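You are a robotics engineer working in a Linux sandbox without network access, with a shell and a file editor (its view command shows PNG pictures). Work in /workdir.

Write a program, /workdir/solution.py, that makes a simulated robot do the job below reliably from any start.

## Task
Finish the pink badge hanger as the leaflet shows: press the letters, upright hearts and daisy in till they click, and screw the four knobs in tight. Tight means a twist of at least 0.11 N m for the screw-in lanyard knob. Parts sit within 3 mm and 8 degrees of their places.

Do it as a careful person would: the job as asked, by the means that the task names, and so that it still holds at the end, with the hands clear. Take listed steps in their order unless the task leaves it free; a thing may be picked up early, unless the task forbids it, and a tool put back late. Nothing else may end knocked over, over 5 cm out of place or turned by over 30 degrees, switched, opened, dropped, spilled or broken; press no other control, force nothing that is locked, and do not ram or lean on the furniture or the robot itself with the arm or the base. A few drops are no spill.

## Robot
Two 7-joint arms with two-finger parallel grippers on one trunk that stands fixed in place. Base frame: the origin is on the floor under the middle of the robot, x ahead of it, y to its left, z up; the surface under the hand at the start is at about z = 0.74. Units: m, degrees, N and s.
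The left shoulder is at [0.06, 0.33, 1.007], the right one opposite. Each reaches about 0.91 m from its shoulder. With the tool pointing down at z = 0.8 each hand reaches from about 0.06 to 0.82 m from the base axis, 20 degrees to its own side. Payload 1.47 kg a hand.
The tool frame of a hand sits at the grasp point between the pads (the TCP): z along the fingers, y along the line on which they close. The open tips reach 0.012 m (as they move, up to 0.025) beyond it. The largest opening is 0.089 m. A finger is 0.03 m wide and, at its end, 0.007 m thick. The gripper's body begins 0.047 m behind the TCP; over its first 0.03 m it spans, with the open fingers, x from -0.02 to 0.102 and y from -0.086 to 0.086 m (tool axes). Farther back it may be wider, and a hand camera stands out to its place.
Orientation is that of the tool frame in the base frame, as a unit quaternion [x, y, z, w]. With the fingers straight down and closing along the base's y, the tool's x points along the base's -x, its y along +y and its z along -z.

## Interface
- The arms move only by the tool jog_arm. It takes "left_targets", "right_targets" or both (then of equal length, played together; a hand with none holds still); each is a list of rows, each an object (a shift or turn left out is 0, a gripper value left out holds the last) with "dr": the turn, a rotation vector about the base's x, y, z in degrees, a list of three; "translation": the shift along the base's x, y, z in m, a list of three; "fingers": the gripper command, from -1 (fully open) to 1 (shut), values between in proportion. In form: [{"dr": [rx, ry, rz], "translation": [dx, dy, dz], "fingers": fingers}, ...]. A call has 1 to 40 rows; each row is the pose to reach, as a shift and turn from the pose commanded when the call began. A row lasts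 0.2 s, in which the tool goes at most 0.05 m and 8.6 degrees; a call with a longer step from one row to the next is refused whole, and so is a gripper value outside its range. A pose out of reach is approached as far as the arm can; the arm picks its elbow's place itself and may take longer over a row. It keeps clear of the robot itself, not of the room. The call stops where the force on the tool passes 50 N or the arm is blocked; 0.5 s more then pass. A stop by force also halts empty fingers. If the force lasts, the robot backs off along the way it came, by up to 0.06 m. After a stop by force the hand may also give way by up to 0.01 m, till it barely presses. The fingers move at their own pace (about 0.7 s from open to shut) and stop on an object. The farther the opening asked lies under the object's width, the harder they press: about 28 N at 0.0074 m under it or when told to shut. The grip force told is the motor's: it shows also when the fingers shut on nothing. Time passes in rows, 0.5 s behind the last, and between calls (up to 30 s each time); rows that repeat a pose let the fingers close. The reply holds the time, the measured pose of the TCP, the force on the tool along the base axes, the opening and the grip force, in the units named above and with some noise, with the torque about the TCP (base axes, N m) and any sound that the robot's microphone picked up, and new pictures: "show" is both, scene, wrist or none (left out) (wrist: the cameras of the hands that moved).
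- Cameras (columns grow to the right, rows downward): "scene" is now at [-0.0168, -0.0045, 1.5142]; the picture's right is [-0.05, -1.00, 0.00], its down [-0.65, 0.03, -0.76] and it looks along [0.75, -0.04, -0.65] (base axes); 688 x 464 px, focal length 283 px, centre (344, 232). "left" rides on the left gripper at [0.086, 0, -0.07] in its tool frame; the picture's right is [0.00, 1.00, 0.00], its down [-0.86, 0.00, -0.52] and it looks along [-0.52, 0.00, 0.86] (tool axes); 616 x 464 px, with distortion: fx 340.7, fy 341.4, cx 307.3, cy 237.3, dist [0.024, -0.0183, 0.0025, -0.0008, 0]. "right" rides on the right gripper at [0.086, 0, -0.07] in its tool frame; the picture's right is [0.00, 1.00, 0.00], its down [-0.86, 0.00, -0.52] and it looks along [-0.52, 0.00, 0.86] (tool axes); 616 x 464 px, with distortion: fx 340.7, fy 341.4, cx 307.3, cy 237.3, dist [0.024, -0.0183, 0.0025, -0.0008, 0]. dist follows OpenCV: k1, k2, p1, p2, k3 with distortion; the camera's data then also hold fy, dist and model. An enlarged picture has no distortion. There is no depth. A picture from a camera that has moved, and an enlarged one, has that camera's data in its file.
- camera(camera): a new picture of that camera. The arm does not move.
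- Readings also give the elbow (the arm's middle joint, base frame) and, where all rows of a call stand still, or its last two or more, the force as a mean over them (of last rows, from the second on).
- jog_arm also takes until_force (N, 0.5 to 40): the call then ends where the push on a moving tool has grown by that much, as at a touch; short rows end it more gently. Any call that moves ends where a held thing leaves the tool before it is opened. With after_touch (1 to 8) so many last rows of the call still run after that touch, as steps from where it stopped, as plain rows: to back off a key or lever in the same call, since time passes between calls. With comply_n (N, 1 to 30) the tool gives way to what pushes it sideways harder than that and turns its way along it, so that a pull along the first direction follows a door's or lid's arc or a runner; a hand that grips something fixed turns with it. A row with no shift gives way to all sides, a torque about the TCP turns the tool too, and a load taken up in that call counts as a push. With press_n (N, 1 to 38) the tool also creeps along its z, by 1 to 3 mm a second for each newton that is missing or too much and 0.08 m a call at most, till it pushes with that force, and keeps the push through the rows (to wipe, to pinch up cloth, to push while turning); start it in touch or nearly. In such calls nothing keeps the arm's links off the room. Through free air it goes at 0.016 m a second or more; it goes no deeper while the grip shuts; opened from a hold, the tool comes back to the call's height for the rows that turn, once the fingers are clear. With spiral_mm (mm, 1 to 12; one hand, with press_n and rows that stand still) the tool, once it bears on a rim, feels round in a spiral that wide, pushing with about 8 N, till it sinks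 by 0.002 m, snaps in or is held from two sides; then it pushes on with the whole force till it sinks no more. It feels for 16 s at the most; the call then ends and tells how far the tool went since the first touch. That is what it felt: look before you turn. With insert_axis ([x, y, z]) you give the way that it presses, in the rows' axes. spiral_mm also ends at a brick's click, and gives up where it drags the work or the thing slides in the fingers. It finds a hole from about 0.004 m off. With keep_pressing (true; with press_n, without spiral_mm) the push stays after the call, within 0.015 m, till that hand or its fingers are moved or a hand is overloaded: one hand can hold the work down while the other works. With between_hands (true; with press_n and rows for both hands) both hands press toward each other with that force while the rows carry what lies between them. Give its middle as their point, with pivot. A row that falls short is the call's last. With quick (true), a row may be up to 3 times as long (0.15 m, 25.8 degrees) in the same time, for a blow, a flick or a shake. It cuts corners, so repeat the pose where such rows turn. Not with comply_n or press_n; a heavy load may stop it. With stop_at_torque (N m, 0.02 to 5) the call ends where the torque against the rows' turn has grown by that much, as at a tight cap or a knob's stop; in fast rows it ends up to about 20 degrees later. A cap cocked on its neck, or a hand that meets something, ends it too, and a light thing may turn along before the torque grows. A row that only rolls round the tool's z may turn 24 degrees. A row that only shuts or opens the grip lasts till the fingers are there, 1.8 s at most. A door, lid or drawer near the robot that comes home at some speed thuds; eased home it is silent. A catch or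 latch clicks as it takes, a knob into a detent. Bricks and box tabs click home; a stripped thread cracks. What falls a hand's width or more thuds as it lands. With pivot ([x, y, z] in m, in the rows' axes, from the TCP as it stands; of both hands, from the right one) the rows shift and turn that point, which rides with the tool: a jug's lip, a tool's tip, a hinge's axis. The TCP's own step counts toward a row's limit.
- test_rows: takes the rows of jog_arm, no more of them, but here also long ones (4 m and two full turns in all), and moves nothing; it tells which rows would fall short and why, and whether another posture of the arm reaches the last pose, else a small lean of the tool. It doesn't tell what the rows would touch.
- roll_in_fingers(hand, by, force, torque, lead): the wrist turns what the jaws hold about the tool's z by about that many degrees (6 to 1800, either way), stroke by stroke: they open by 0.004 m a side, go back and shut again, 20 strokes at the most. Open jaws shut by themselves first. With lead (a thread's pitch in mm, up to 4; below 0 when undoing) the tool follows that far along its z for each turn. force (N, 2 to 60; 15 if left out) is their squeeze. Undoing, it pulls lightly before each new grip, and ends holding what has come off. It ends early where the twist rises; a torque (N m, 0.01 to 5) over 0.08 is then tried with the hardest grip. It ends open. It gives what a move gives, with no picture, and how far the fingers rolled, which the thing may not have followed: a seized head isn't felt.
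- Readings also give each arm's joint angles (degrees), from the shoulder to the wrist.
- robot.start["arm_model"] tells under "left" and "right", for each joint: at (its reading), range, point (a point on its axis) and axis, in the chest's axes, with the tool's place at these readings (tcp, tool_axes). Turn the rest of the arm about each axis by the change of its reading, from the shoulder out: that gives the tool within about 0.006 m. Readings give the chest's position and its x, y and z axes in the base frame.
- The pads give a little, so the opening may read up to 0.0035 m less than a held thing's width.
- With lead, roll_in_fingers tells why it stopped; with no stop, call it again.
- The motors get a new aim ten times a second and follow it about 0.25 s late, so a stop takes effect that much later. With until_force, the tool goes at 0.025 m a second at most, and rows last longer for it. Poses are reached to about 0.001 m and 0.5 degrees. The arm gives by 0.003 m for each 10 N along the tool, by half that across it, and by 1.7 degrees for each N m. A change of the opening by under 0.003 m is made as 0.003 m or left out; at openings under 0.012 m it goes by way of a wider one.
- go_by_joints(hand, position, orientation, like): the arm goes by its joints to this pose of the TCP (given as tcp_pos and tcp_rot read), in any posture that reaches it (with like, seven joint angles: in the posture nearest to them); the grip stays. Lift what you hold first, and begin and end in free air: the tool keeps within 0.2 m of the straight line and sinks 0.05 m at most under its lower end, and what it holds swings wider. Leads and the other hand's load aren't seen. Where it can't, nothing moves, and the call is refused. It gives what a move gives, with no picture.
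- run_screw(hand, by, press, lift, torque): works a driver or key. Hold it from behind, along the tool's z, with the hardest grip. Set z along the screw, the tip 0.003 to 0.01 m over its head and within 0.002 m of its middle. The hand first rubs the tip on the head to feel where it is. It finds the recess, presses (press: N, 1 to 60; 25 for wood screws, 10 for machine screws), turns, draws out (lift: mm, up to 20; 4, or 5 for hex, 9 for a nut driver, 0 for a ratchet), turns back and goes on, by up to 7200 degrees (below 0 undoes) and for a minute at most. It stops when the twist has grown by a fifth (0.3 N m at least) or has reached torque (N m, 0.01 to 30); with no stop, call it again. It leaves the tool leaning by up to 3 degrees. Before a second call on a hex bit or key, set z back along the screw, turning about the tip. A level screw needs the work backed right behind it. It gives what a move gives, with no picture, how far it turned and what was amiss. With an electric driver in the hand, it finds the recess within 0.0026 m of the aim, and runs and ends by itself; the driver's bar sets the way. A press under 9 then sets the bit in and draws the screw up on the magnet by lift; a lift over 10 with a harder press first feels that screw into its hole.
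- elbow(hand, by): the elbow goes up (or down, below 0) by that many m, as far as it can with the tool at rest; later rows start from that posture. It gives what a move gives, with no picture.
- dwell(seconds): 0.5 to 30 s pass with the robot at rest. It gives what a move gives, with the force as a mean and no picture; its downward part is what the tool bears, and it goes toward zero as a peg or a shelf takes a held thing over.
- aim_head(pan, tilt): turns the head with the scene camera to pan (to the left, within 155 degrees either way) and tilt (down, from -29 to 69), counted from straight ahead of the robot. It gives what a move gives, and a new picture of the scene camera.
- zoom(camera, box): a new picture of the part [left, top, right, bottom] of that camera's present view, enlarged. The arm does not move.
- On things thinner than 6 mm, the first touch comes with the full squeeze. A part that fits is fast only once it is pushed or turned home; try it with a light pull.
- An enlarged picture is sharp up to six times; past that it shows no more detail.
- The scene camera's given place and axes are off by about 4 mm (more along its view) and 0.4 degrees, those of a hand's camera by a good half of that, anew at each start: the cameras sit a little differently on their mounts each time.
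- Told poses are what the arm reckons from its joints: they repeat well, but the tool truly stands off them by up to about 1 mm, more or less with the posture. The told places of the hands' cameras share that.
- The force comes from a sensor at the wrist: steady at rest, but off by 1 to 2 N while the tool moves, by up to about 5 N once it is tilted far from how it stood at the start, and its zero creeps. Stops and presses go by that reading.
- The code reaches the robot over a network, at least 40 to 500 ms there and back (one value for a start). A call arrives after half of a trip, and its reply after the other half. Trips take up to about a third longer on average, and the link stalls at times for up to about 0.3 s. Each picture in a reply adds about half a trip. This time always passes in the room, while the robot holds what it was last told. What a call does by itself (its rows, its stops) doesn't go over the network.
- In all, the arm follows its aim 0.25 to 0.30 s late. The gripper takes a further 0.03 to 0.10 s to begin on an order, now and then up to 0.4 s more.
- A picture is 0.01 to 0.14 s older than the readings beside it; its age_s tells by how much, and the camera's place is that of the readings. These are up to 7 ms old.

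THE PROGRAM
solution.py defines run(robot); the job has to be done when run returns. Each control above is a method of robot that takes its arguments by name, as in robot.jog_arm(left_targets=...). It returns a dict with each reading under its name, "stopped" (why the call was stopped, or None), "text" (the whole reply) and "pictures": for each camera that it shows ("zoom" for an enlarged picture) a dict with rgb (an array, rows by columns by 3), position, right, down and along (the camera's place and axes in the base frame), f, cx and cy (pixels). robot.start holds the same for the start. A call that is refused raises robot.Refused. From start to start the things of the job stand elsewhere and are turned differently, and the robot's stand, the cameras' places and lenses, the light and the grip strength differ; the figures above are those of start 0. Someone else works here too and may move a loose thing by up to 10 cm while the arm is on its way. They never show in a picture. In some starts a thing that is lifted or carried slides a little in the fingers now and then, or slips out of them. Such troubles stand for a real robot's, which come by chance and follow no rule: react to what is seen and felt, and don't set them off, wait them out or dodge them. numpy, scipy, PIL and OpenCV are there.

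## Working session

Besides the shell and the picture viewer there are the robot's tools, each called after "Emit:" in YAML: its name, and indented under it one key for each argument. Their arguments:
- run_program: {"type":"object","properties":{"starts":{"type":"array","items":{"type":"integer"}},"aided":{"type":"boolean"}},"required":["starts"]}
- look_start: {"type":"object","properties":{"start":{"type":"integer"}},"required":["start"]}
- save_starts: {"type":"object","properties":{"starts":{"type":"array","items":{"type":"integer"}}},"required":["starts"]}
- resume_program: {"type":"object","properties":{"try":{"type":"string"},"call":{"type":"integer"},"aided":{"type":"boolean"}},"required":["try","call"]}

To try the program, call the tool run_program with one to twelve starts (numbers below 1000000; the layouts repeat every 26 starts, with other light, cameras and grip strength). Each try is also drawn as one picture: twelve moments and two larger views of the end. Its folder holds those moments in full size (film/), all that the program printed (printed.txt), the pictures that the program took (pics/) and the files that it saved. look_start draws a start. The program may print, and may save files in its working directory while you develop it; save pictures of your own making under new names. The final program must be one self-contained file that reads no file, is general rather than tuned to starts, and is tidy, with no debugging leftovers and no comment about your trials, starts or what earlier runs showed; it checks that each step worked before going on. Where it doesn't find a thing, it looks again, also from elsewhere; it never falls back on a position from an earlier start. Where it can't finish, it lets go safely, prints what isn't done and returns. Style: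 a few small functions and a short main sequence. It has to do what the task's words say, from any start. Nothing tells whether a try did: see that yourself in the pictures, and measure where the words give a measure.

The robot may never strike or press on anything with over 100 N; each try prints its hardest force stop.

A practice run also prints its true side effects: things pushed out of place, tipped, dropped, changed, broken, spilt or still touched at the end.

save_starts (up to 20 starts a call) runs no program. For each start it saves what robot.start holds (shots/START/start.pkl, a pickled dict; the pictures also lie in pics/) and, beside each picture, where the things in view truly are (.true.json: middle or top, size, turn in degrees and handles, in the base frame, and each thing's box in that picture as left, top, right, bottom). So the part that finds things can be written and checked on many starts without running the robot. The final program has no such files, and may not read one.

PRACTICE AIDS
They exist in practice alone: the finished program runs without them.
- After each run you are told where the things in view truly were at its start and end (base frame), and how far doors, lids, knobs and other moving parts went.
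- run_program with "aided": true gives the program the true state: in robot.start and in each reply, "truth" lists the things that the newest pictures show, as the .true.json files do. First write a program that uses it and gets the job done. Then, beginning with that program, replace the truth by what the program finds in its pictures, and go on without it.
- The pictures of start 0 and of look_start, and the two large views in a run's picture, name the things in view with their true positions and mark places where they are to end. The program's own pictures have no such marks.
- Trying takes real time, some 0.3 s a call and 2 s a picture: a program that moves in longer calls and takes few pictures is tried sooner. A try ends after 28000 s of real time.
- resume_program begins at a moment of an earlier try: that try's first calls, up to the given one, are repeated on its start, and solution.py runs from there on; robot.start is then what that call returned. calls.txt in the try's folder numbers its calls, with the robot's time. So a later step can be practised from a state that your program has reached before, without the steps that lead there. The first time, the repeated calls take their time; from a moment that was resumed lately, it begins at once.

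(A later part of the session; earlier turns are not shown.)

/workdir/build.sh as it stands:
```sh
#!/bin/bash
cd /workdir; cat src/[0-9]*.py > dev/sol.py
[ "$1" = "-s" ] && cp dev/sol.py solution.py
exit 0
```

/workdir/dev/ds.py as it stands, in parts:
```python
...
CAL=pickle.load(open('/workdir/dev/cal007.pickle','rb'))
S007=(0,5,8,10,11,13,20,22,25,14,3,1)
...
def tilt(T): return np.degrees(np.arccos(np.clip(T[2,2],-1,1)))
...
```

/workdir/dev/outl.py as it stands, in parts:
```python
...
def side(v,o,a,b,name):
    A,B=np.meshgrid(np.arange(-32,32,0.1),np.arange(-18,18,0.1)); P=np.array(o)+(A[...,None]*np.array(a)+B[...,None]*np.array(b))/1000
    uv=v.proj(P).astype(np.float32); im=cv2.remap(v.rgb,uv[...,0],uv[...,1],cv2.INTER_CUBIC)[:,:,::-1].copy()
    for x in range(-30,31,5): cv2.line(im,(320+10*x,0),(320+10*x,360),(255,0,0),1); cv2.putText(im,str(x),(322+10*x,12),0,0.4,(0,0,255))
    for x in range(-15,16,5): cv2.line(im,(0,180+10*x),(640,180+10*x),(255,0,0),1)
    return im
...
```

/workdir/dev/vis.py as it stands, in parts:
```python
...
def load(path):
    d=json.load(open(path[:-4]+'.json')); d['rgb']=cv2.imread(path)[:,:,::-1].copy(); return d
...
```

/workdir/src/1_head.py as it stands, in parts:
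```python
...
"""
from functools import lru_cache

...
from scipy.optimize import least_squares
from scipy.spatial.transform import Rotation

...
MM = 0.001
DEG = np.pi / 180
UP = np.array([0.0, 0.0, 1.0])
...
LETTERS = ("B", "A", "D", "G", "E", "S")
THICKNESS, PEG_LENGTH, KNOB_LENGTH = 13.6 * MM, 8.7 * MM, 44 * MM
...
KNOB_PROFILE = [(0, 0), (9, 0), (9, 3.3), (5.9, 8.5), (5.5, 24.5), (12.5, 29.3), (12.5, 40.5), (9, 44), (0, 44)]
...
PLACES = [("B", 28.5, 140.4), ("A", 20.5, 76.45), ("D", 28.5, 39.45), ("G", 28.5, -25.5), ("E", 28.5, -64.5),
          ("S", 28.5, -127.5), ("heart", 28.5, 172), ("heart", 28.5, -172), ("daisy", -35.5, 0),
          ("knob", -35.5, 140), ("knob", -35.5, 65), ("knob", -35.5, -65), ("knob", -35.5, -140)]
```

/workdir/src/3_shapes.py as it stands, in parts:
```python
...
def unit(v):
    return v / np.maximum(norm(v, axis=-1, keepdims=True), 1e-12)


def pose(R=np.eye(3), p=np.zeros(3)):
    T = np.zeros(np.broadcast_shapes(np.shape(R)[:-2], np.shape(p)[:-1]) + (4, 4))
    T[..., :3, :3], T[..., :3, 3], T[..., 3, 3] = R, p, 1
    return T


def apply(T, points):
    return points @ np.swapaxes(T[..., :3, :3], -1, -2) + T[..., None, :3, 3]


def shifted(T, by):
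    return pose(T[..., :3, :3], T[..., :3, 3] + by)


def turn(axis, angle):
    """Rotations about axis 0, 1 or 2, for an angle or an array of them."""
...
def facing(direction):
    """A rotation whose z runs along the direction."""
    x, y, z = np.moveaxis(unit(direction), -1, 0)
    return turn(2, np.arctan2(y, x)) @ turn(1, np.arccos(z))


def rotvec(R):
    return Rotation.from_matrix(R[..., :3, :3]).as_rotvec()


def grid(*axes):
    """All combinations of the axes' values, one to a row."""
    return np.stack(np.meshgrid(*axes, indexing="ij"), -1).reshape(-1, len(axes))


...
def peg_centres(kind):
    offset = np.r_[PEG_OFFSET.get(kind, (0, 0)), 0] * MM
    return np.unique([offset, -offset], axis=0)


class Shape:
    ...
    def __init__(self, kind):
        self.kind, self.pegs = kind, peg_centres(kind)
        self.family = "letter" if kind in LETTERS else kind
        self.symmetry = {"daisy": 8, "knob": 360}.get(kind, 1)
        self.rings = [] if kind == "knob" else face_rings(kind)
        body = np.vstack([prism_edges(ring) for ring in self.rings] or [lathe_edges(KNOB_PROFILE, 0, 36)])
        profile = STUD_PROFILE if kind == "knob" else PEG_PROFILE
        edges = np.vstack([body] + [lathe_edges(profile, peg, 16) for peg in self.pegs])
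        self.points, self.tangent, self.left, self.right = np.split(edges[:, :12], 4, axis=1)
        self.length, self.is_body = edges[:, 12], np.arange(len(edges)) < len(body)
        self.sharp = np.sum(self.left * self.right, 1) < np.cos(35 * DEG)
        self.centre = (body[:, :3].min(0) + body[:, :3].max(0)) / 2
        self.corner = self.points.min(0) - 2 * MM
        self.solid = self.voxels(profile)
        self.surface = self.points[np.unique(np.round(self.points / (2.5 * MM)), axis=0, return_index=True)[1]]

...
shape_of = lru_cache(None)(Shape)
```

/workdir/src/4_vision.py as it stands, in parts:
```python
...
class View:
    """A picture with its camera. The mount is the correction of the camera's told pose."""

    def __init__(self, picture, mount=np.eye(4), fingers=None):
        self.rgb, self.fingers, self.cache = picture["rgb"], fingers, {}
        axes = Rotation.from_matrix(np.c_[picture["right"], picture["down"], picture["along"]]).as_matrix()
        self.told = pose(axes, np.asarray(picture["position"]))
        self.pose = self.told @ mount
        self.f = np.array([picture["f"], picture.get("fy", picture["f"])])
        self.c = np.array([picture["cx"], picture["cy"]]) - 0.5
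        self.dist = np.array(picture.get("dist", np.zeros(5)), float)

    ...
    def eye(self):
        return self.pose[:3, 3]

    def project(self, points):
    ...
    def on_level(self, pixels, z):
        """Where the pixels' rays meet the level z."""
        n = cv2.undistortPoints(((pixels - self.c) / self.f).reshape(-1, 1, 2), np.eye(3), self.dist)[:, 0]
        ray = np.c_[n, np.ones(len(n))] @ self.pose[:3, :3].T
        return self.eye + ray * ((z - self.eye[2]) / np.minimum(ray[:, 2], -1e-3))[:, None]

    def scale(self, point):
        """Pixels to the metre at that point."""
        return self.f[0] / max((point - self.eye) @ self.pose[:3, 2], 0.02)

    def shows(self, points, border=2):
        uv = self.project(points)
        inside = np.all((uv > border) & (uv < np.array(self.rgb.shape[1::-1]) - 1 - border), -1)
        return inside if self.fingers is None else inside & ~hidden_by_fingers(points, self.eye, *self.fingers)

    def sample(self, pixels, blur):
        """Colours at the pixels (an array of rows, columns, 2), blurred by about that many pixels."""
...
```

View /workdir/v/m.png

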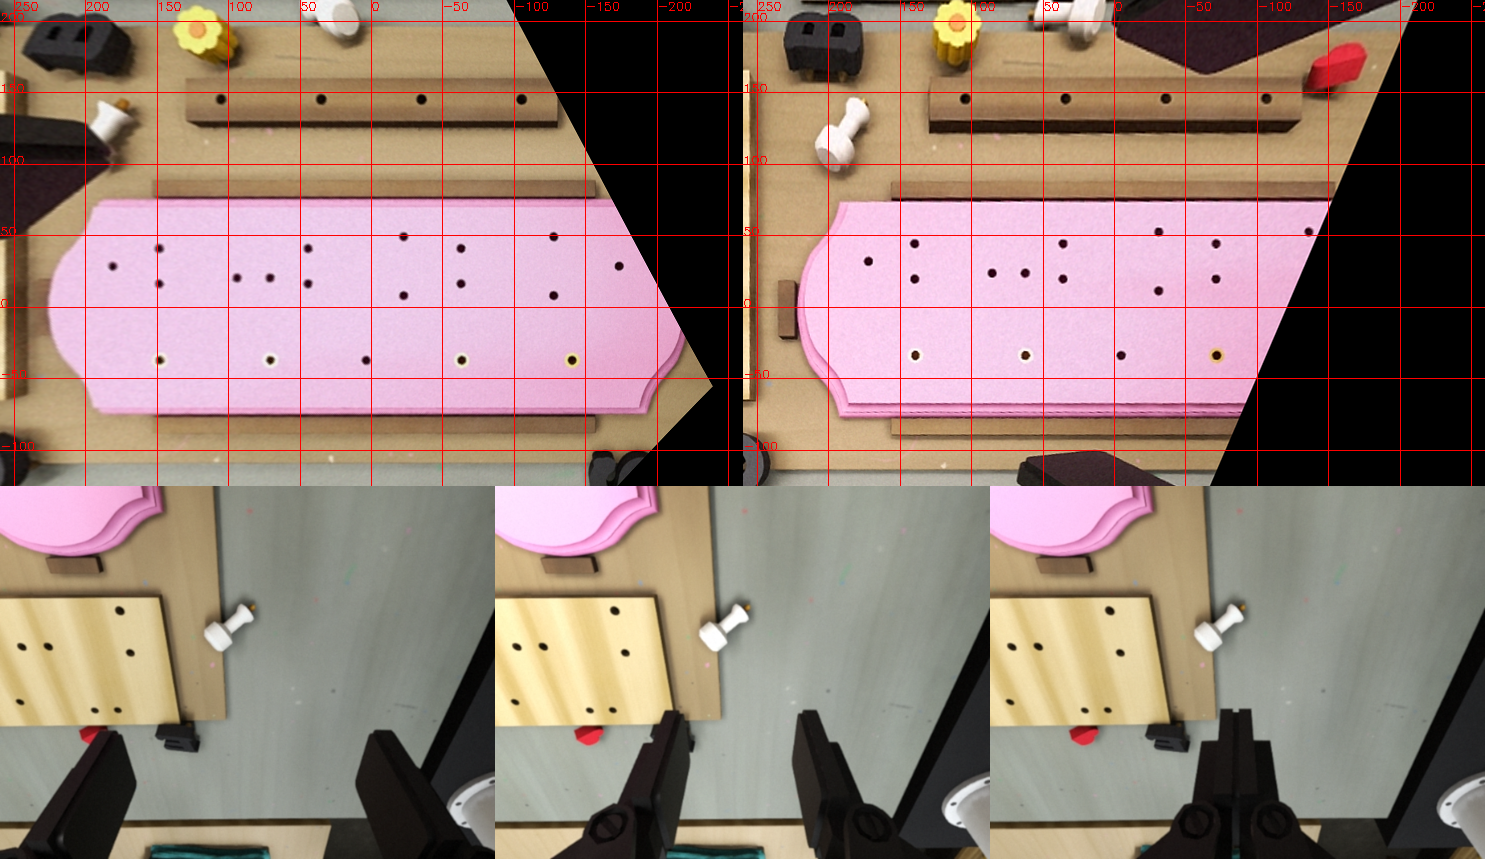

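```bash
cd /workdir && python - <<'E'
import re
p='src/3_shapes.py'; s=open(p).read()
s=s.replace('''self.symmetry = {"daisy": 8, "knob": 360}.get(kind, 1)''','''self.symmetry = {"S": 2, "daisy": 8, "knob": 360}.get(kind, 1)
        self.twins = pose(turn(2, np.linspace(0, 2 * np.pi, min(self.symmetry, 24), endpoint=False)))''')
open(p,'w').write(s)
p='src/4_vision.py'; s=open(p).read()
s=s.replace('''mount=np.eye(4), fingers=None):
        self.rgb, self.fingers, self.cache = picture["rgb"], fingers, {}''','''mount=np.eye(4)):
        self.rgb, self.cache = picture["rgb"], {}''')
s=s.replace('''        inside = np.all((uv > border) & (uv < np.array(self.rgb.shape[1::-1]) - 1 - border), -1)
        return inside if self.fingers is None else inside & ~hidden_by_fingers(points, self.eye, *self.fingers)
''','''        return np.all((uv > border) & (uv < np.array(self.rgb.shape[1::-1]) - 1 - border), -1)
''')
open(p,'w').write(s)
p='src/1_head.py'; s=open(p).read()
s=s.replace("from scipy.spatial.transform","from scipy.spatial import ConvexHull\nfrom scipy.spatial.transform")
s+='''RACK_HOLES, RACK_TOP = [(145.6, y) for y in (105, 35, -35, -105)], -7.5
TRAY_HOLES, TRAY_TOP = [(30.7, -362), (-9.3, -362), (95.7, -362), (41.6, -299), (41.6, -275), (-18.3, -279), (-40.7, -279),
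                        (95.7, 362), (-29.4, 267), (-29.4, 307), (135.5, 287), (67.6, 300), (43.7, 300), (22.5, 374),
                        (-1.3, 374)], -7.7
# The work board's blocks as (x from, x to, y from, y to, top), each mirrored to the other side.
BLOCKS = [(-115, 205, 0, 400, -19), (78, 90, 0, 156, -11), (-90, -78, 0, 156, -11), (-20, 20, 226, 238, -11),
          (-65, 165, 255, 395, TRAY_TOP), (130, 161, 0, 130, RACK_TOP),
          (-77, 77, 0, 190, 0), (-62, 62, 0, 197, 0), (-49, 49, 0, 209, 0), (-38, 38, 0, 218, 0), (-24, 24, 0, 225, 0)]
TABLE, WALL, LEFT_END = -28, -610, 645
LEAFLET = (239, -197, 227, 263, 0.567)  # its foot's x, y from, y to, its height and how it leans back
PLAQUE_HEIGHT = 0.74 - TABLE * MM
'''
open(p,'w').write(s)
E
cat > src/5_arm.py <<'E'


# ---------------------------------------------------------------- the arms and the room

SIDE = {"left": 1.0, "right": -1.0}
LIMITS = np.array([[-175, -116, -175, -3, -175, -95, -175], [175, 118, 175, 181, 175, 178, 175]]) * DEG
UPPER_ARM, FOREARM, HAND = np.array([[52.5, 0, 293], [-77.5, 0, 342.5], [-76, 0, 246.8]]) * MM
CAMERA, CAMERA_AXIS = np.array([0.086, 0, -0.07]), unit(np.array([-0.52, 0, 0.86]))
FULL_OPENING, PAD_WIDTH, PAD_LENGTH, GAP = 88.8 * MM, 30 * MM, 39 * MM, 3 * MM


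def shoulder(hand):
    return np.array([0.06, 0.33 * SIDE[hand], 1.007])


def forward(hand, q):
    """The tool's pose, the elbow and the wrist for joint angles."""
    q = np.moveaxis(q * [-SIDE[hand], 1, -SIDE[hand], 1, -SIDE[hand], 1, -SIDE[hand]], -1, 0)
    upper = turn(2, q[0]) @ turn(1, q[1]) @ turn(2, q[2])
    fore = upper @ turn(1, q[3])
    last = fore @ turn(2, q[4]) @ turn(1, q[5])
    elbow = shoulder(hand) + upper @ UPPER_ARM
    wrist = elbow + fore @ FOREARM
    return pose(last @ turn(2, q[6] + np.pi), wrist + last @ HAND), elbow, wrist


def postures(hand, T, room, step=8):
    """Joint angles for tool poses, by steps of the last joint, and how awkward each is (infinite if it won't do)."""
    s, q7 = -SIDE[hand], np.tile(np.arange(-164, 165, step), 2) * DEG
    last = T[..., None, :3, :3] @ turn(2, -s * q7 - np.pi)
    wrist = T[..., None, :3, 3] - last @ HAND
    reach, a, b = wrist - shoulder(hand), norm(UPPER_ARM), norm(FOREARM)
    q4 = np.arccos(np.clip((np.sum(reach ** 2, -1) - a * a - b * b) / (2 * a * b), -1, 1))
    q4 += np.arctan2(*UPPER_ARM[::2]) - np.arctan2(*FOREARM[::2])
    x4, _, z4 = np.moveaxis(FOREARM + UPPER_ARM @ turn(1, q4), -1, 0)
    x6, y6, z6 = np.moveaxis(np.einsum("...ji,...j->...i", last, reach), -1, 0)
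    cosine = z4 / np.hypot(x6, z6)
    q6 = np.repeat([1, -1], len(q7) // 2) * np.arccos(np.clip(cosine, -1, 1)) - np.arctan2(x6, z6)
    q5 = np.arctan2(0, x4) - np.arctan2(y6, x6 * np.cos(q6) + z6 * np.sin(q6))
    upper = last @ turn(1, -q6) @ turn(2, -q5) @ turn(1, -q4)
    lean = np.where(upper[..., 0, 2] - upper[..., 2, 0] < 0, -1, 1)
    q1 = np.arctan2(lean * upper[..., 1, 2], lean * upper[..., 0, 2])
    q3 = np.arctan2(lean * upper[..., 2, 1], -lean * upper[..., 2, 0])
    q2 = lean * np.arccos(np.clip(upper[..., 2, 2], -1, 1))
    q = (np.stack([s * q1, q2, s * q3, q4, s * q5, q6, q7 + 0 * q1], -1) + np.pi) % (2 * np.pi) - np.pi
    elbow = shoulder(hand) + upper @ UPPER_ARM
    spare = np.minimum(q - LIMITS[0], LIMITS[1] - q).min(-1)
    stretch = np.max([norm(reach + by, axis=-1) for by in (0, 0.06 * UP, -0.05 * T[..., None, :3, 2])], 0)
    cost = 3 * (1.3 - elbow[..., 2]) + 0.3 * q[..., 4] ** 2 + 3 * np.maximum(0.45 - spare, 0)
    cost += 2 * np.clip(0.35 - q[..., 5], 0, 0.7) + 40 * np.maximum(stretch - 0.61, 0)
    good = (abs(cosine) < 1) & (spare > 9 * DEG) & (stretch < 0.642) & room.admits(hand, elbow, wrist)
    return q, np.where(good, cost, np.inf)


def finger_tip(width):
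    """How far the fingers reach beyond the TCP at an opening."""
    return np.sqrt((56.4 * MM) ** 2 - ((width - 17 * MM) / 2) ** 2) - 31 * MM


def gripper_model():
    """Points on the gripper as rows of (x, y, z, y's share of the opening, z's share of the tip, room to keep)."""
    pad = np.vstack([grid(np.linspace(-15, 15, 5), [0, 10], [0]), grid([-15, 15], [0, 10], [-7, -15, -26, -39])])
    finger = np.vstack([grid([-8, 8], [16], [-9, -22]), grid([-13, 13], [20], [-36, -48])])
    linkage = grid([-15, 15], [52], [-38, -60])
    body = np.vstack([grid([-25, 25], [0, 18, 36, 50], [-47]), grid([-38, 38], [0, 25, 50], [-75, -150]),
                      grid([-58], [0, 25], [-82, -120]), [(55, 13, -62), (75, 13, -62), (100, 13, -65), (111, 13, -78),
                                                          (111, 13, -98)], grid([-45, 45], [45], [-200, -290])])
    half = np.vstack([np.c_[points * MM, np.tile(rest, (len(points), 1))] for points, rest in (
        (pad, (0.5, 1, 1.2 * MM)), (finger, (0.5, 1, 2 * MM)), (linkage, (0.44, 0, 4 * MM)), (body, (0, 0, 7 * MM)))])
    return np.vstack([half, half * [1, -1, 1, -1, 1, 1]])


GRIPPER = gripper_model()


class Room:
    """The heights of the table, the board and the parts, all grown sideways by a margin."""
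    CORNER, SIZE = np.array([0.0, -1.0]), (1100, 1900)

    def __init__(self, board, parts=(), margin=1.5):
        self.board, self.wall = board, board[1, 3] + WALL * MM
        self.map = np.full(self.SIZE, board[2, 3] + TABLE * MM, np.float32)
        foot, right, left, height, lean = LEAFLET
        blocks = [(x0, x1, *sorted((y0 * s, y1 * s)), top) for x0, x1, y0, y1, top in BLOCKS for s in (1, -1)]
        blocks += [(foot - 7 + h * lean - min(h / 4, 20), 600, right - 10, left + 10, TABLE + h + 5) for h in range(0, height, 5)]
        blocks += [(-600, 600, LEFT_END, 1200, 240), (-600, 600, -1200, WALL + 40, 2000)]
        for x0, x1, y0, y1, top in blocks:
            corners = grid([x0 - margin, x1 + margin], [y0 - margin, y1 + margin], [0])[[0, 1, 3, 2]] * MM
            cv2.fillConvexPoly(self.map, self.cells(apply(board, corners))[:, ::-1].copy(), board[2, 3] + top * MM)
        for part in parts:
            points = apply(part.pose, part.shape.surface)
            for (row, column), z in zip(self.cells(points).tolist(), points[:, 2]):
                patch = self.map[max(row - 3, 0):row + 4, max(column - 3, 0):column + 4]
                np.maximum(patch, z, out=patch)

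    def cells(self, points):
        return ((points[..., :2] - self.CORNER) / MM + 0.5).astype(np.int32)

    def above(self, points):
        """How high the points are over what lies under them."""
        return points[..., 2] - self.map.ravel()[np.ravel_multi_index(np.moveaxis(self.cells(points), -1, 0), self.SIZE, "clip")]

    def clearance(self, T, width):
        """The height to spare under the gripper at these poses, as it holds that width or opens by the gap."""
        width = np.asarray(width)[..., None]
        points = np.stack(np.broadcast_arrays(GRIPPER[:, 0], GRIPPER[:, 1] + GRIPPER[:, 3] * width,
                                              GRIPPER[:, 2] + GRIPPER[:, 4] * finger_tip(width)), -1)
        return (self.above(apply(T, points)) - GRIPPER[:, 5]).min(-1)

    def admits(self, hand, elbow, wrist):
        """Whether elbow and wrist keep off the wall, the table, the trunk and the other arm's side."""
        return ((elbow[..., 1] > self.wall + 0.155) & (elbow[..., 1] * SIDE[hand] > 0.12) & (elbow[..., 2] > 1.0)
                & (wrist[..., 1] > self.wall + 0.12) & (wrist[..., 1] * SIDE[hand] > -0.19) & (wrist[..., 0] > 0.2)
                & (self.above(wrist) > 0.1))
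E
cat > src/6_plan.py <<'E'


# ---------------------------------------------------------------- planning grips and stops on the way

Part = namedtuple("Part", "shape pose")
Stop = namedtuple("Stop", "role pose")  # role: "place" on the plaque, "hole" of the rack or a tray, or "table"
REGRIP_COST, MOST_DROP = 6.0, 12 * MM


class Grips:
    """Ways to pinch a shape across its outline: tool poses in its frame, by orientation and by offset."""
    PITCHES = np.arange(-180, 180, 10) * DEG
    OFFSETS = grid([-10, -5, 0, 5, 10], [0], [-3, -1, 1, 3, 5, 8, 11]) * MM

    def __init__(self, shape):
        if shape.rings:
            outline, levels = shape.points[shape.is_body & (shape.points[:, 2] == 0)], np.linspace(0, THICKNESS, 7)
            outline = np.vstack([outline, np.c_[shape.rings[0], 0 * shape.rings[0][:, 0]]])
        else:
            (radius, low), (_, high) = np.array(KNOB_PROFILE[5:7]) * MM
            outline, levels = np.array([[0, -radius, 0], [0, radius, 0]]), np.linspace(low, high, 7)
        angles = np.arange(0, 360 / shape.symmetry, 7.5 if shape.family == "letter" else 11.25) * DEG
        ways = [self.across(outline @ turn(2, angle), levels, turn(2, angle)) for angle in angles]
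        self.pose, self.width, self.cost, self.lever = (np.concatenate(column) for column in zip(*ways))
        pitch = np.tile(self.PITCHES, len(angles))
        self.axial = (abs(pitch) < DEG)[:, None] & (self.OFFSETS[:, 0] == 0) & (self.OFFSETS[:, 2] > 6 * MM)
        useful = np.isfinite(self.cost).any(1)
        for name, column in vars(self).items():
            setattr(self, name, column[useful])

    def across(self, outline, levels, frame):
        """The grips that close along the frame's y: their poses, widths, weakness and lever on the pegs."""
        low, high = outline[:, 1].min(), outline[:, 1].max()
        sides = [outline[abs(outline[:, 1] - y) < 0.3 * MM, 0] for y in (low, high)]
        middle = np.array([np.mean([(x.min(), x.max()) for x in sides]), (low + high) / 2, levels.mean()])
        R = turn(1, self.PITCHES + np.pi)
        tips = middle + self.OFFSETS @ R.transpose(0, 2, 1)
        holds, starts, ends = [], [], []
        for x in sides:
            touch = (grid(x, [0], levels) - tips[:, :, None]) @ R[:, None]
            depth = np.minimum(PAD_WIDTH / 2 - abs(touch[..., 0]), -touch[..., 2]).reshape(tips.shape[:2] + (len(x), -1))
            holds.append(np.clip(depth.max(2) / (4 * MM), 0, 1).mean(-1))
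            starts.append(np.where(depth.max(3) > MM, x, 1).min(-1))
            ends.append(np.where(depth.max(3) > MM, x, -1).max(-1))
        hold, start, end = np.min(holds, 0), np.max(starts, 0), np.min(ends, 0)
        skew = np.maximum(start - end, 0) / (high - low)
        breadth = np.max(np.subtract(ends, starts), 0).clip(0)
        cost = 1.5 / np.maximum(hold, 0.01) + 15 * skew + 1.5 / (1 + breadth / (5 * MM)) + 40 * abs(self.OFFSETS[:, 0])
        poses = pose(frame) @ pose(R[:, None], tips - R[:, None, :, 2] * finger_tip(high - low))
        return (np.float32(poses), np.full(hold.shape, high - low), np.where((hold > 0.2) & (skew < 0.16), cost, np.inf),
                abs(start + end) / 2)


grips_of = lru_cache(None)(Grips)


@lru_cache(None)
def resting_poses(shape):
    """The poses in which the shape lies steadily on the level z = 0, with its middle over the origin."""
    centre = shape.corner + np.argwhere(shape.solid).mean(0) * shape.CELL
    hull = ConvexHull(shape.points - centre)
    corners, found = hull.points[hull.vertices], []
    nudges = turn(2, np.arange(16) * np.pi / 8) @ turn(1, 7 * DEG) @ UP
    for *down, level in hull.equations[np.argsort(-hull.equations[:, 3])]:
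        R = facing(-np.array(down))
        steady = (corners @ R @ -nudges.T).max(0).min() > -level + (0.03 if shape.rings else -0.15) * MM
        if steady and all(np.max(shape.twins[:, :3, :3] @ R[:, 2] @ T[2, :3]) < np.cos(12 * DEG) for T in found):
            found.append(pose(R.T, -level * UP - centre @ R))
    return found


def pose_costs(room, grips, T, drop=0.0):
    """The cost of each grip with each hand on a part at pose T. It may be let go that much higher."""
    cost = np.full((2,) + grips.cost.shape, np.inf)
    slope = -grips.pose[:, 0, :3, 2] @ T[2, :3]
    sideways = abs(grips.pose[:, 0, :3, 1] @ T[2, :3])
    i = np.flatnonzero((slope > np.cos(72 * DEG)) & (sideways < np.sin(48 * DEG)))
    row, column = np.nonzero(np.isfinite(grips.cost[i]))
    spare = np.full((len(i), len(grips.OFFSETS)), -np.inf)
    for k in np.array_split(np.arange(len(row)), len(row) // 800 + 1):
        spare[row[k], column[k]] = room.clearance(T @ grips.pose[i[row[k]], column[k]], grips.width[i[row[k]], column[k]])
    i, spare = i[spare.max(1) > -drop], spare[spare.max(1) > -drop]
    tight = np.where(spare > -drop, 0.3 * np.maximum(1 - spare / MM, 0), np.inf)
    tools = T @ grips.pose[i, tight.argmin(1)]
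    for h, hand in enumerate(SIDE):
        arm = postures(hand, tools, room)[1].min(-1)
        cost[h, i] = (arm + 4 * (1 - slope[i]) + 3 * sideways[i] ** 2)[:, None] + tight
    return cost


def stop_costs(room, shape, stop):
    """The costs of bringing a part to a stop and of taking it from there, and the twin pose that each grip needs."""
    grips = grips_of(shape)
    drop = {"table": MOST_DROP, "hole": 0, "place": 2 * MM}[stop.role]
    twins = shape.twins[::2] if shape.kind == "knob" else shape.twins
    costs = np.array([pose_costs(room, grips, stop.pose @ twin, drop) for twin in twins])
    bring = costs.min(0)
    if stop.role == "place":
        bring += np.where(grips.axial, 0, np.inf) if shape.kind == "knob" else 0.2 * grips.lever / MM + 4 * (1 + grips.pose[..., 2, 2])
    return bring, twins[costs.argmin(0)]


def take_costs(room, part):
    """The cost of taking a part with each hand and grip, and the twin pose that the grip is meant for."""
    grips = grips_of(part.shape)
    costs = np.array([pose_costs(room, grips, part.pose @ twin) for twin in part.shape.twins])
    return costs.min(0) + grips.cost, part.shape.twins[costs.argmin(0)]
E
sed -i 's/^from functools import lru_cache/from collections import namedtuple\nfrom functools import lru_cache/' src/1_head.py
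./build.sh; cd dev; cat > t.py <<'E'
from ds import *
board=pose(p=np.array([.557,-.1,.768])); t=time.time(); room=Room(board); print('room',time.time()-t)
q=np.radians([48.4,-56.4,-47.4,138.2,-38.3,88.4,-162.0]); T=forward('right',q)[0]
Q,c=postures('right',T,room,2); ok=np.isfinite(c); print(ok.sum(),abs(forward('right',Q[ok])[0]-T).max(),np.degrees(Q[c.argmin()]))
for k in LETTERS+('heart','daisy','knob'):
    sh=shape_of(k); t=time.time(); g=grips_of(sh); t1=time.time(); R=resting_poses(sh); t2=time.time()
    pl=[p for p in PLACES if p[0]==k][0]; b,tw=stop_costs(room,sh,Stop('place',board@pose(p=np.r_[pl[1:],0]*MM))); t3=time.time()
    tot=b+g.cost; h,i,j=np.unravel_index(tot.argmin(),tot.shape)
    print(k,g.cost.shape,np.isfinite(g.cost).sum(),'t %.2f %.2f %.2f'%(t1-t,t2-t1,t3-t2),[(round(tilt(T)),round(T[2,:3]@sh.centre*1000+T[2,3]*1000)) for T in R],np.isfinite(tot).sum((1,2)),'%.1f'%tot.min(),h,g.pose[i,j,:3,1],g.pose[i,j,:3,2],g.OFFSETS[j]*1000)
E
python t.py
```

```text
room 0.005579233169555664
61 1.2125717097077882e-15 [-44.563 -35.529  20.609 141.079  11.635  73.032 148.   ]
B (1016, 35) 24910 t 0.21 0.02 0.08 [(180, 7), (16, 12), (52, 20), (90, 20), (90, 20), (90, 26), (90, 26)] [2736 2557] 4.4 0 [-1.  0.  0.] [ 0.  0. -1.] [-10.   0.   5.]
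A (862, 35) 19576 t 0.18 0.01 0.07 [(180, 7), (15, 13), (90, 14), (90, 14), (30, 19), (60, 15), (60, 15), (90, 26)] [2007 2088] 2.9 1 [ 1. -0.  0.] [-0. -0. -1.] [0. 0. 5.]
D (1152, 35) 29492 t 0.23 0.02 0.10 [(180, 7), (15, 12), (52, 21), (90, 21), (90, 21)] [2743 3240] 4.1 1 [ 1. -0.  0.] [-0. -0. -1.] [0. 0. 5.]
G (1512, 35) 42058 t 0.24 0.02 0.14 [(180, 7), (23, 15), (24, 15), (0, 16), (90, 21), (90, 22), (90, 22), (68, 26)] [3047 4718] 3.1 1 [-0.5   -0.866  0.   ] [-0.  0. -1.] [0. 0. 5.]
E (576, 35) 14732 t 0.22 0.01 0.05 [(180, 7), (17, 12), (49, 20), (90, 20), (90, 20), (90, 26), (90, 26)] [ 453 1591] 4.6 1 [ 1. -0.  0.] [-0. -0. -1.] [10.  0.  5.]
S (432, 35) 11458 t 0.10 0.02 0.08 [(180, 7), (29, 14), (0, 16), (90, 17), (90, 26), (67, 26)] [ 565 1415] 3.1 1 [-0.924 -0.383  0.   ] [-0.  0. -1.] [0. 0. 5.]
heart (1008, 35) 26714 t 0.12 0.01 0.09 [(180, 7), (90, 13), (90, 9), (90, 9), (38, 13), (49, 12), (49, 12)] [2864 2304] 2.9 0 [-1.  0.  0.] [ 0.  0. -1.] [0. 0. 5.]
daisy (144, 35) 4140 t 0.02 0.01 0.11 [(180, 7), (34, 14), (90, 15), (0, 16)] [520 520] 2.9 1 [-0.383  0.924  0.   ] [ 0.  0. -1.] [0. 0. 5.]
knob (36, 35) 954 t 0.00 0.01 0.05 [(83, 12), (180, 22), (0, 30)] [2 2] 3.1 0 [0. 1. 0.] [ 0.  0. -1.] [ 0.  0. 11.]
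```

```bash
cd /workdir && python - <<'E'
p='src/6_plan.py'; s=open(p).read()
s=s[:s.index('@lru_cache(None)\ndef resting_poses')]+'''@lru_cache(None)
def resting_poses(shape):
    """The poses in which the shape lies steadily on the level z = 0, with its middle over the origin."""
    centre = shape.corner + np.argwhere(shape.solid).mean(0) * shape.CELL
    hull = ConvexHull(shape.points - centre)
    corners, found = hull.points[hull.vertices], []
    nudges = turn(2, np.arange(16) * np.pi / 8) @ turn(1, 22 * DEG) @ UP
    for *down, level in hull.equations[np.argsort(-hull.equations[:, 3])]:
        R = facing(-np.array(down))
        steady = (corners @ R @ -nudges.T).max(0).min() > -level * (1 if shape.rings else 0.99)
        if steady and R[2, 2] > -0.5 and all(np.max(shape.twins[:, :3, :3] @ R[:, 2] @ T[2, :3]) < 0.97 for T in found):
            found.append(pose(R.T, -level * UP - centre @ R))
    return found


def waystops(room, shape):
    """Where a part can be left to be taken anew: on a free spot that both arms reach, and a knob in a hole."""
    spots = grid([0.35, 0.32, 0.38], [0, 0.04, -0.04, 0.08, -0.08, 0.12, -0.12], [room.board[2, 3] + TABLE * MM])
    around = grid(np.arange(-70, 71, 5), np.arange(-70, 71, 5), [1]) * MM
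    taken = (room.above(spots[:, None] + around) < 0) / np.sum(around ** 2, 1)
    spot = spots[taken.sum(1).argmin()]
    stops = [Stop("table", pose(turn(2, k * np.pi / 4), spot) @ T) for T in resting_poses(shape) for k in range(8)]
    if shape.kind == "knob":
        holes = apply(room.board, spare_holes())
        free = room.above(holes[:, None] + around / 3).min(1) > 0
        stops += [Stop("hole", pose(p=hole)) for hole in holes[free]]
    return stops


def spare_holes():
    return np.array([(*xy, RACK_TOP) for xy in RACK_HOLES] + [(*xy, TRAY_TOP) for xy in TRAY_HOLES]) * MM


def pose_costs(room, grips, T, drop):
    """The cost of each grip with each hand on a part at pose T, and the height that the gripper has to spare."""
    cost, spare = np.full((2,) + grips.cost.shape, np.inf, np.float32), np.full(grips.cost.shape, -np.inf)
    slope, sideways = -grips.pose[:, 0, :3, 2] @ T[2, :3], abs(grips.pose[:, 0, :3, 1] @ T[2, :3])
    downward = (slope > np.cos(72 * DEG)) & (sideways < np.sin(48 * DEG))
    row, column = np.nonzero(np.isfinite(grips.cost) & downward[:, None])
    for k in np.array_split(np.arange(len(row)), len(row) // 800 + 1):
        spare[row[k], column[k]] = room.clearance(T @ grips.pose[row[k], column[k]], grips.width[row[k], column[k]])
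    i = np.flatnonzero(spare.max(1) > -drop)
    tight = np.where(spare[i] > -drop, 0.35 * np.maximum(1 - spare[i] / MM, 0), np.inf)
    tools = T @ grips.pose[i, (tight + grips.cost[i]).argmin(1)]
    for h, hand in enumerate(SIDE):
        cost[h, i] = (postures(hand, tools, room)[1].min(-1) + 4 * (1 - slope[i]) + 3 * sideways[i] ** 2)[:, None] + tight
    return cost, spare


class Access:
    """What it costs, by hand and grip, to bring a part to a stop and to take it from there."""

    def __init__(self, room, shape, grips, stop):
        self.stop, self.twins = stop, shape.twins
        drop = {"table": MOST_DROP, "place": 2 * MM}.get(stop.role, 0)
        costs, spare = map(np.array, zip(*(pose_costs(room, grips, stop.pose @ twin, drop) for twin in self.twins)))
        self.bring, self.twin = costs.min(0), costs.argmin(0).astype(np.uint8)
        self.take = np.where(spare[:, None] > 0, costs, np.inf).min(0) + np.float32(grips.cost)
        if stop.role == "place":
            self.bring += np.where(grips.axial, 0, np.inf) if shape.kind == "knob" else 0.2 * grips.lever / MM
            self.bring += 4 * (1 + grips.pose[..., 2, 2])

    def pose(self, choice):
        return self.stop.pose @ self.twins[self.twin[choice]]


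def best_stop(room, shape, grips, take, place):
    """The (hand, orientation, offset) among the grips, and the stop for it, that lead to the place most easily."""
    ways = [Access(room, shape, grips, place)]
    totals = [take + ways[0].bring]
    if not totals[0].min() < take.min() + min(ways[0].bring.min(), 3) + REGRIP_COST + 3:
        onward = [Access(room, shape, grips_of(shape), stop) for stop in [place] + waystops(room, shape)]
        best = onward[0].bring
        for _ in range(3):
            values = [0] + [min((way.take + best).min() + REGRIP_COST, 200) for way in onward[1:]]
            for way, value in zip(onward, values):
                best = np.minimum(best, way.bring + value)
        ways = onward if grips is grips_of(shape) else [Access(room, shape, grips, way.stop) for way in onward]
        totals = (take + way.bring + value for way, value in zip(ways, values))
    cost, choice, way = min(((total.min(), np.unravel_index(total.argmin(), total.shape), way)
                             for total, way in zip(totals, ways)), key=lambda option: option[0])
    if not np.isfinite(cost):
        raise Trouble(f"no grip will do for the {shape.kind}")
    return choice, Stop(way.stop.role, way.pose(choice)), cost


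def plan_move(room, part, place):
    """The hand, its pose and opening on the part, and the stop to take the part to."""
    grips = grips_of(part.shape)
    source = Access(room, part.shape, grips, Stop("source", part.pose))
    choice, stop, cost = best_stop(room, part.shape, grips, source.take, place)
    grip = source.twins[source.twin[choice]] @ grips.pose[choice[1:]]
    stop = Stop(stop.role, stop.pose @ grips.pose[choice[1:]] @ inv(grip))
    return list(SIDE)[choice[0]], grip, grips.width[choice[1:]], stop, cost
'''
open(p,'w').write(s)
p='src/1_head.py'; s=open(p).read()
s+='''

class Trouble(Exception):
    """A step didn't work out."""
'''
open(p,'w').write(s)
E
cat > src/7_rig.py <<'E'


# ---------------------------------------------------------------- the robot

class Rig:
    """The robot, with its latest readings, its cameras' corrections and the room that it has to keep clear of."""

    def __init__(self, robot):
        self.robot, self.state, self.sounds = robot, robot.start, ""
        self.mount = dict.fromkeys(("scene", *SIDE), np.eye(4))
        self.lens = {camera: View(picture) for camera, picture in robot.start["pictures"].items()}
        self.seat = {hand: inv(self.tool(hand)) @ self.lens[hand].told for hand in SIDE}
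        self.load = dict.fromkeys(SIDE, np.zeros((0, 3)))
        self.parked, self.room = set(), None

    def call(self, control, **arguments):
        """Runs a control and tells why it was stopped, if it was."""
        try:
            self.state = getattr(self.robot, control)(**arguments)
        except self.robot.Refused as reason:
            raise Trouble(f"{control} was refused: {reason}")
        return self.state["stopped"]

    def tool(self, hand):
        return pose(Rotation.from_quat(self.state[hand + "_tcp_rot"]).as_matrix(), self.state[hand + "_tcp_pos"])

    def joints(self, hand):
        return np.array(self.state[hand + "_joint angles"]) * DEG

    def width(self, hand):
        return self.state[hand + "_gripper_width"]

    def force(self, hand):
        return np.array(self.state[hand + "_force"])

    def jog(self, hand, rows, **options):
        return self.call("jog_arm", **{hand + "_targets": rows}, **options)

    def open(self, hand, width):
        self.jog(hand, [{"fingers": float(np.clip(1 - 2 * width / FULL_OPENING, -1, 1))}])

    def line(self, hand, T, step=20 * MM, **options):
        """Goes straight to a pose near by."""
        now = self.tool(hand)
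        shift, spin = T[:3, 3] - now[:3, 3], rotvec(T[:3, :3] @ now[:3, :3].T) / DEG
        count = int(np.clip(max(norm(shift) / step, norm(spin) / 5) + 1, 1, 40))
        return self.jog(hand, [{"translation": (shift * k / count).tolist(), "dr": (spin * k / count).tolist()}
                               for k in range(1, count + 1)], **options)

    def shift(self, hand, by, step=20 * MM, **options):
        return self.line(hand, shifted(self.tool(hand), by), step, **options)

    def clear_posture(self, hand, T):
        """The best joint angles for the pose that can be reached through free air, if there are any."""
        now = self.joints(hand)
        q, cost = postures(hand, T, self.room, 1)
        cost = cost + 0.25 * norm(q - now, axis=1)
        order = np.argsort(cost)[:np.isfinite(cost).sum()]
        for goal in q[order[::4][:12]]:
            tools, elbow, wrist = forward(hand, np.linspace(now, goal, 40))
            spare = self.room.clearance(tools, self.width(hand))
            spare = np.minimum(spare, self.room.above(apply(tools, self.load[hand])).min(1, initial=1))
            needed = np.minimum(12 * MM, np.linspace(spare[0], spare[-1], 40) - 2 * MM)
            if (spare > needed).all() and self.room.admits(hand, elbow, wrist)[3:].all():
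                return goal
        return None

    def travel(self, hand, T):
        """Goes to a pose by the joints, as low as is safe, once the other arm is out of the way."""
        self.park(*(set(SIDE) - {hand}))
        self.parked.discard(hand)
        self.swing(hand, T)

    def swing(self, hand, T):
        for rise in (0, 0.03, 0.06, 0.1, 0.15, 0.2):
            above = shifted(T, rise * UP)
            q = self.clear_posture(hand, above)
            if q is not None:
                stopped = self.call("go_by_joints", hand=hand, position=above[:3, 3].tolist(), like=(q / DEG).tolist(),
                                    orientation=Rotation.from_matrix(T[:3, :3]).as_quat().tolist())
                stopped = stopped or (rise and self.line(hand, T))
                if stopped:
                    raise Trouble(f"the {hand} arm was stopped: {stopped}")
                return
            if self.tool(hand)[2, 3] < T[2, 3] + rise + 0.03:
                self.shift(hand, 0.03 * UP)
        raise Trouble(f"the {hand} arm has no free way")

    def park(self, *hands):
        for hand in set(hands) - self.parked:
            y = 0.43 if hand == "left" else max(-0.46, self.room.wall + 0.24)
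            self.swing(hand, pose(turn(2, SIDE[hand] * np.pi / 2) @ turn(0, np.pi), [0.33, y, 1.0]))
            self.parked.add(hand)

    def aim(self, hand, point, distance, direction=-UP):
        """The best tool pose for looking at a point about that way, with its cost."""
        angles = grid(np.arange(0, 360, 30), [0, 15, 31, 45], np.arange(0, 360, 45)) * DEG
        angles = angles[(angles[:, 1] > 0) | (angles[:, 2] == 0)]
        R = turn(2, angles[:, 0]) @ turn(0, np.pi) @ turn(2, angles[:, 2]) @ turn(1, angles[:, 1]) @ turn(2, -angles[:, 2])
        tools = pose(R, point - R @ (CAMERA + distance * CAMERA_AXIS))
        q, cost = postures(hand, tools, self.room)
        cost = (cost + 0.25 * norm(q - self.joints(hand), axis=-1)).min(1) + 12 * (1 - R @ CAMERA_AXIS @ unit(direction))
        cost[self.room.clearance(tools, FULL_OPENING) < 25 * MM] = np.inf
        return cost.min(), tools[cost.argmin()]

    def look_at(self, hands, point, distance, direction=-UP):
        """Brings the handiest of these hands' cameras over a point."""
        aims = {hand: self.aim(hand, point, distance, direction) for hand in hands}
        hand = min(aims, key=lambda h: aims[h][0] + (h in self.parked))
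        if not np.isfinite(aims[hand][0]):
            raise Trouble("no hand's camera gets there")
        self.travel(hand, aims[hand][1])
        if self.width(hand) < 0.08:
            self.open(hand, FULL_OPENING)
        return hand

    def view(self, camera, points=None):
        """A new picture, enlarged to the points if any are given."""
        if points is None:
            return View(self.robot.camera(camera=camera)["pictures"][camera], self.mount[camera])
        lens = self.lens[camera]
        lens.pose = (self.tool(camera) @ self.seat[camera] if camera in SIDE else lens.told) @ self.mount[camera]
        uv, size = lens.project(points), np.array(lens.rgb.shape[1::-1])
        half = np.clip(np.max(np.ptp(uv, axis=0) / size), 1 / 6, 0.99) * size / 2
        middle = np.clip((uv.min(0) + uv.max(0)) / 2, half, size - half)
        box = np.r_[middle - half, middle + half].astype(int).tolist()
        return View(self.robot.zoom(camera=camera, box=box)["pictures"]["zoom"], self.mount[camera])


def ball(point, radius):
    return point + radius * unit(grid(*[[-1.0, 0, 1]] * 3))
E
cat > src/8_board.py <<'E'


# ---------------------------------------------------------------- the plaque's holes

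def plaque_holes():
    return np.vstack([peg_centres(kind) + np.array([x, y, 0]) * MM for kind, x, y in PLACES])


def dark_dots(view, low, high, step=0.5 * MM):
    """The pixels of the round holes that show on a level rectangle, given by two corners."""
    x, y = (np.arange(a, b, step) for a, b in zip(low[:2], high[:2]))
    plane = grid(x, y, [low[2]]).reshape(len(x), len(y), 3)
    red = view.sample(view.project(plane), 0.5 * step * view.scale((low + high) / 2))[..., 0]
    ground = cv2.morphologyEx(red, cv2.MORPH_CLOSE, np.ones((int(11 * MM / step) | 1,) * 2, np.uint8))
    dark = (1 - red / np.maximum(ground, 1)) * (ground > 50)
    count, labels, boxes, _ = cv2.connectedComponentsWithStats(np.uint8(dark > 0.42))
    found = []
    for label in range(1, count):
        column, row, across, down, area = boxes[label]
        if min(row, column) > 2 and 4 * MM < min(across, down) * step and max(across, down) * step < 9 * MM:
            window = np.s_[row - 2:row + down + 2, column - 2:column + across + 2]
            weight = np.clip(dark[window] - 0.3, 0, 0.25)
            centre = np.average(plane[window], (0, 1), weight[..., None] + np.zeros(3))
            spread = np.linalg.eigvalsh(np.cov(plane[window].reshape(-1, 3)[:, :2].T, aweights=weight.ravel()))
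            if spread[0] > 0.66 * spread[1] and area > 0.55 * across * down:
                found.append(centre)
    found = np.reshape(found, (-1, 3))
    return view.project(found[view.shows(found, 6)])


def match_holes(view, holes, within):
    """Which of these holes (all on one level) show, and at which pixels, if they are that far off at the most."""
    pixels = dark_dots(view, holes.min(0) - [0.02, 0.02, 0], holes.max(0) + [0.02, 0.02, 0])
    if len(pixels) == 0:
        return np.zeros(0, int), pixels
    offsets = view.on_level(pixels, holes[0, 2]) - holes[:, None]
    offsets = offsets[np.arange(len(holes)), (nearest := norm(offsets, axis=-1).argmin(1))]
    near = np.flatnonzero(norm(offsets, axis=1) < within)
    if len(near) > 2:
        near = near[norm(offsets[near] - np.median(offsets[near], 0), axis=1) < 3 * MM]
    return near, pixels[nearest[near]]


def find_board(view):
    """The board's rough pose from the pattern of the plaque's holes, if enough of it shows."""
    pixels = dark_dots(view, np.array([0.3, -0.65, PLAQUE_HEIGHT]), np.array([0.85, 0.55, PLAQUE_HEIGHT]), MM)
    best = (10, None)
    if len(pixels) > best[0]:
        dots = view.on_level(pixels, PLAQUE_HEIGHT)
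        for R in turn(2, np.arange(-12, 13, 2) * DEG):
            offsets = (dots[:, None] - plaque_holes() @ R.T).reshape(-1, 3)
            misfit = norm(offsets[:, None] - offsets, axis=-1) / (5 * MM)
            votes = np.maximum(1 - misfit ** 2, 0).sum(1)
            if votes.max() > best[0]:
                best = (votes.max(), pose(R, offsets[misfit[votes.argmax()] < 1].mean(0)))
    return best[1]


def nudge(x):
    return pose(Rotation.from_rotvec(x[3:]).as_matrix(), x[:3])


def calibrate(views, board, leeway):
    """The camera's mount and the board's pose that fit the plaque's holes best, and the misfit in pixels."""
    holes = plaque_holes()
    matches = [match_holes(view, apply(board, holes), 12 * MM) for view in views]
    if min(len(shown) for shown, _ in matches) < 6:
        raise Trouble("too few of the plaque's holes show")

    def misfit(x):
        T, errors = board @ nudge(np.r_[x[6:9], 0, 0, x[9]]), []
        for view, (shown, pixels) in zip(views, matches):
            view.pose = view.told @ nudge(x[:6])
            errors.append((view.project(apply(T, holes[shown])) - pixels).ravel())
        return np.concatenate(errors + [x[:3] / (6 * MM), x[3:6] / 0.008, x[6:] / leeway])

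    fit = least_squares(misfit, np.zeros(10), x_scale=MM, loss="soft_l1", f_scale=0.3)
    return nudge(fit.x[:6]), board @ nudge(np.r_[fit.x[6:9], 0, 0, fit.x[9]]), np.median(abs(fit.fun))


def sight_holes(view, holes, target):
    """Where the target pose is, going by those holes round it that show, and how many do."""
    holes = holes[norm(holes - target[:3, 3], axis=1) < 0.16]
    shown, pixels = match_holes(view, holes, 6 * MM)
    local = apply(inv(target), holes[shown])
    noise = (0.3 + norm(local, axis=1, keepdims=True) / 0.15)

    def misfit(x):
        errors = (view.project(apply(target @ nudge(x), local)) - pixels) / noise
        return np.r_[errors.ravel(), x / [2 * MM, 2 * MM, MM, 0.003, 0.003, 0.005]]

    return target @ nudge(least_squares(misfit, np.zeros(6), x_scale=MM, loss="soft_l1").x), len(shown)
E
./build.sh; cd dev; cat > t.py <<'E'
from ds import *
for k in LETTERS+('heart','daisy','knob'): print(k,[round(tilt(T)) for T in resting_poses(shape_of(k))],end=' ')
print()
for s in range(26):
    st=pickle.load(open(f'/workdir/shots/{s}/start.pkl','rb')); t=time.time()
    r=[find_board(View(st['pictures'][c])) for c in ('right','left')]
    print(s,[None if b is None else (b[:2,3].round(3).tolist(),round(rotvec(b)[2]/DEG)) for b in r],end='; ')
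print(time.time()-t)
for s in S007:
    P=[pickle.load(open(f,'rb')) for f in sorted(glob.glob(f'/workdir/runs/007_start{s}/*cal.pkl'))]
    c=CAL[s,'left'][7]; c0=[t for p in P for t in p['truth'] if 'plaque' in t['name']][0]['centre'][1]
    for h in SIDE:
        V=[View(p) for p in P if p['cam']==h]; b0=pose(p=np.array([.557,c0,.768])); t=time.time()
        m,b,e=calibrate(V,b0,0.02)
        print(s,h[0],[len(match_holes(v,apply(b,plaque_holes()),.003)[0]) for v in V],(m[:3,3]*1000).round(1),(rotvec(m)/DEG).round(2),((b-b0)[:3,3]*1000).round(1),'%.2f'%e,end=' | ')
    print()
E
python t.py
```

```text
B [16, 52, 90, 90, 90, 90, 90] A [15, 0, 90, 90, 54, 54, 90] D [15, 52, 90, 90] G [23, 24, 90, 90, 90] E [17, 49, 90, 90, 90, 90] S [29, 90, 90] heart [90, 90, 90, 38, 49, 48] daisy [34, 90] knob [83] 
0 [([0.562, -0.022], 0), None]; 1 [None, None]; 2 [([0.56, -0.122], 0), None]; 3 [None, None]; 4 [None, None]; 5 [None, None]; 6 [None, None]; 7 [None, None]; 8 [([0.555, -0.125], 0), ([0.557, -0.125], 0)]; 9 [None, None]; 10 [None, None]; 11 [([0.56, -0.126], 0), None]; 12 [None, None]; 13 [None, None]; 14 [None, None]; 15 [None, None]; 16 [None, None]; 17 [([0.555, -0.025], 0), None]; 18 [None, None]; 19 [([0.558, -0.027], 0), None]; 20 [None, None]; 21 [([0.557, -0.122], 0), None]; 22 [None, None]; 23 [None, None]; 24 [([0.556, -0.02], 0), None]; 25 [([0.553, -0.125], 0), None]; 0.2219233512878418
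0 l [15, 18, 18] [-2.6 -0.9  0.7] [0.08 0.26 0.23] [-0.5  0.3  0.7] 0.06 | 0 r [19, 19, 19] [-1.6 -2.6  2.2] [ 0.18  0.09 -0.  ] [ 0.1 -0.5  0.8] 0.03 | 
5 l [16, 12, 18] [-0.3 -0.7 -2.9] [ 0.04 -0.04  0.21] [-0.8  0.5  1.2] 0.05 | 5 r [19, 19, 19] [-0.6 -0.1  1.8] [-0.02 -0.1  -0.07] [ 0.4 -0.7  0.4] 0.04 | 
8 l [15, 14, 19] [ 1.  -0.3 -1.1] [ 0.06 -0.09 -0.08] [-0.6 -0.2  1.1] 0.05 | 8 r [19, 19, 19] [ 0.4  1.  -1.7] [-0.11 -0.04  0.43] [0.1 0.4 0.2] 0.07 | 
10 l [15, 12, 19] [-2.3  1.1  1.2] [-0.04 -0.1   0.07] [-0.7 -1.2 -0.6] 0.07 | 10 r [19, 19, 17] [-0.5 -0.7 -2.9] [-0.09 -0.16  0.05] [-0.6 -0.7 -0.3] 0.09 | 
11 l [15, 13, 19] [-0.5  0.4 -1.2] [ 0.28 -0.11  0.  ] [-1.9 -1.1  0.2] 0.05 | 11 r [19, 19, 19] [ 0.6 -3.3  1.2] [-0.03  0.07  0.02] [-1.3  0.3 -0.1] 0.06 | 
13 l [15, 10, 19] [ 1.1  0.8 -0.1] [ 0.09 -0.24 -0.17] [-0.1  0.7  0.6] 0.14 | 13 r [19, 15, 17] [ 0.1  0.2 -0.3] [ 0.18  0.03 -0.1 ] [-0.2 -0.6 -0.3] 0.12 | 
20 l [15, 7, 18] [-0.9 -1.5  2.5] [-0.03 -0.05 -0.04] [-0.2  0.2 -0.5] 0.12 | 20 r [19, 14, 16] [-1.4  0.7  2.3] [-0.03  0.2   0.07] [-1.1 -0.6  0.4] 0.06 | 
22 l [15, 6, 19] [-0.   1.8  3.7] [ 0.06 -0.05  0.05] [1.  1.3 0.6] 0.09 | 22 r [19, 16, 19] [0.3 0.2 0.2] [-0.01  0.15  0.02] [-0.7 -2.   0.6] 0.07 | 
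25 l [15, 11, 19] [4.5 1.5 5.6] [0.2  0.07 0.04] [-1.9  1.2 -0. ] 0.06 | 25 r [19, 19, 19] [-1.1  1.   2.8] [-0.2   0.14  0.03] [ 0.7 -1.7 -2.2] 0.11 | 
14 l [18, 19, 18] [-0.2 -1.8  2.3] [-0.04  0.15  0.03] [-0.2  0.2  1.4] 0.05 | 14 r [19, 10, 19] [-1.1 -1.1  1.4] [ 0.14  0.06 -0.01] [-0.5  1.4  0.5] 0.05 | 
3 l [18, 17, 18] [ 0.3  0.4 -1.6] [-0.03 -0.07  0.29] [-1.1 -0.8  0.8] 0.06 | 3 r [19, 9, 19] [-0.7 -0.9  0.9] [-0.05 -0.02  0.03] [-0.5  0.6  0. ] 0.06 | 
1 l [19, 15, 19] [ 1.  -1.1  1.5] [-0.04  0.13 -0.  ] [-1.1  0.8  0.8] 0.05 | 1 r [19, 14, 19] [-0.2  0.1 -3.6] [ 0.03 -0.01  0.01] [ 0.3 -1.1  0.5] 0.06 | 
```

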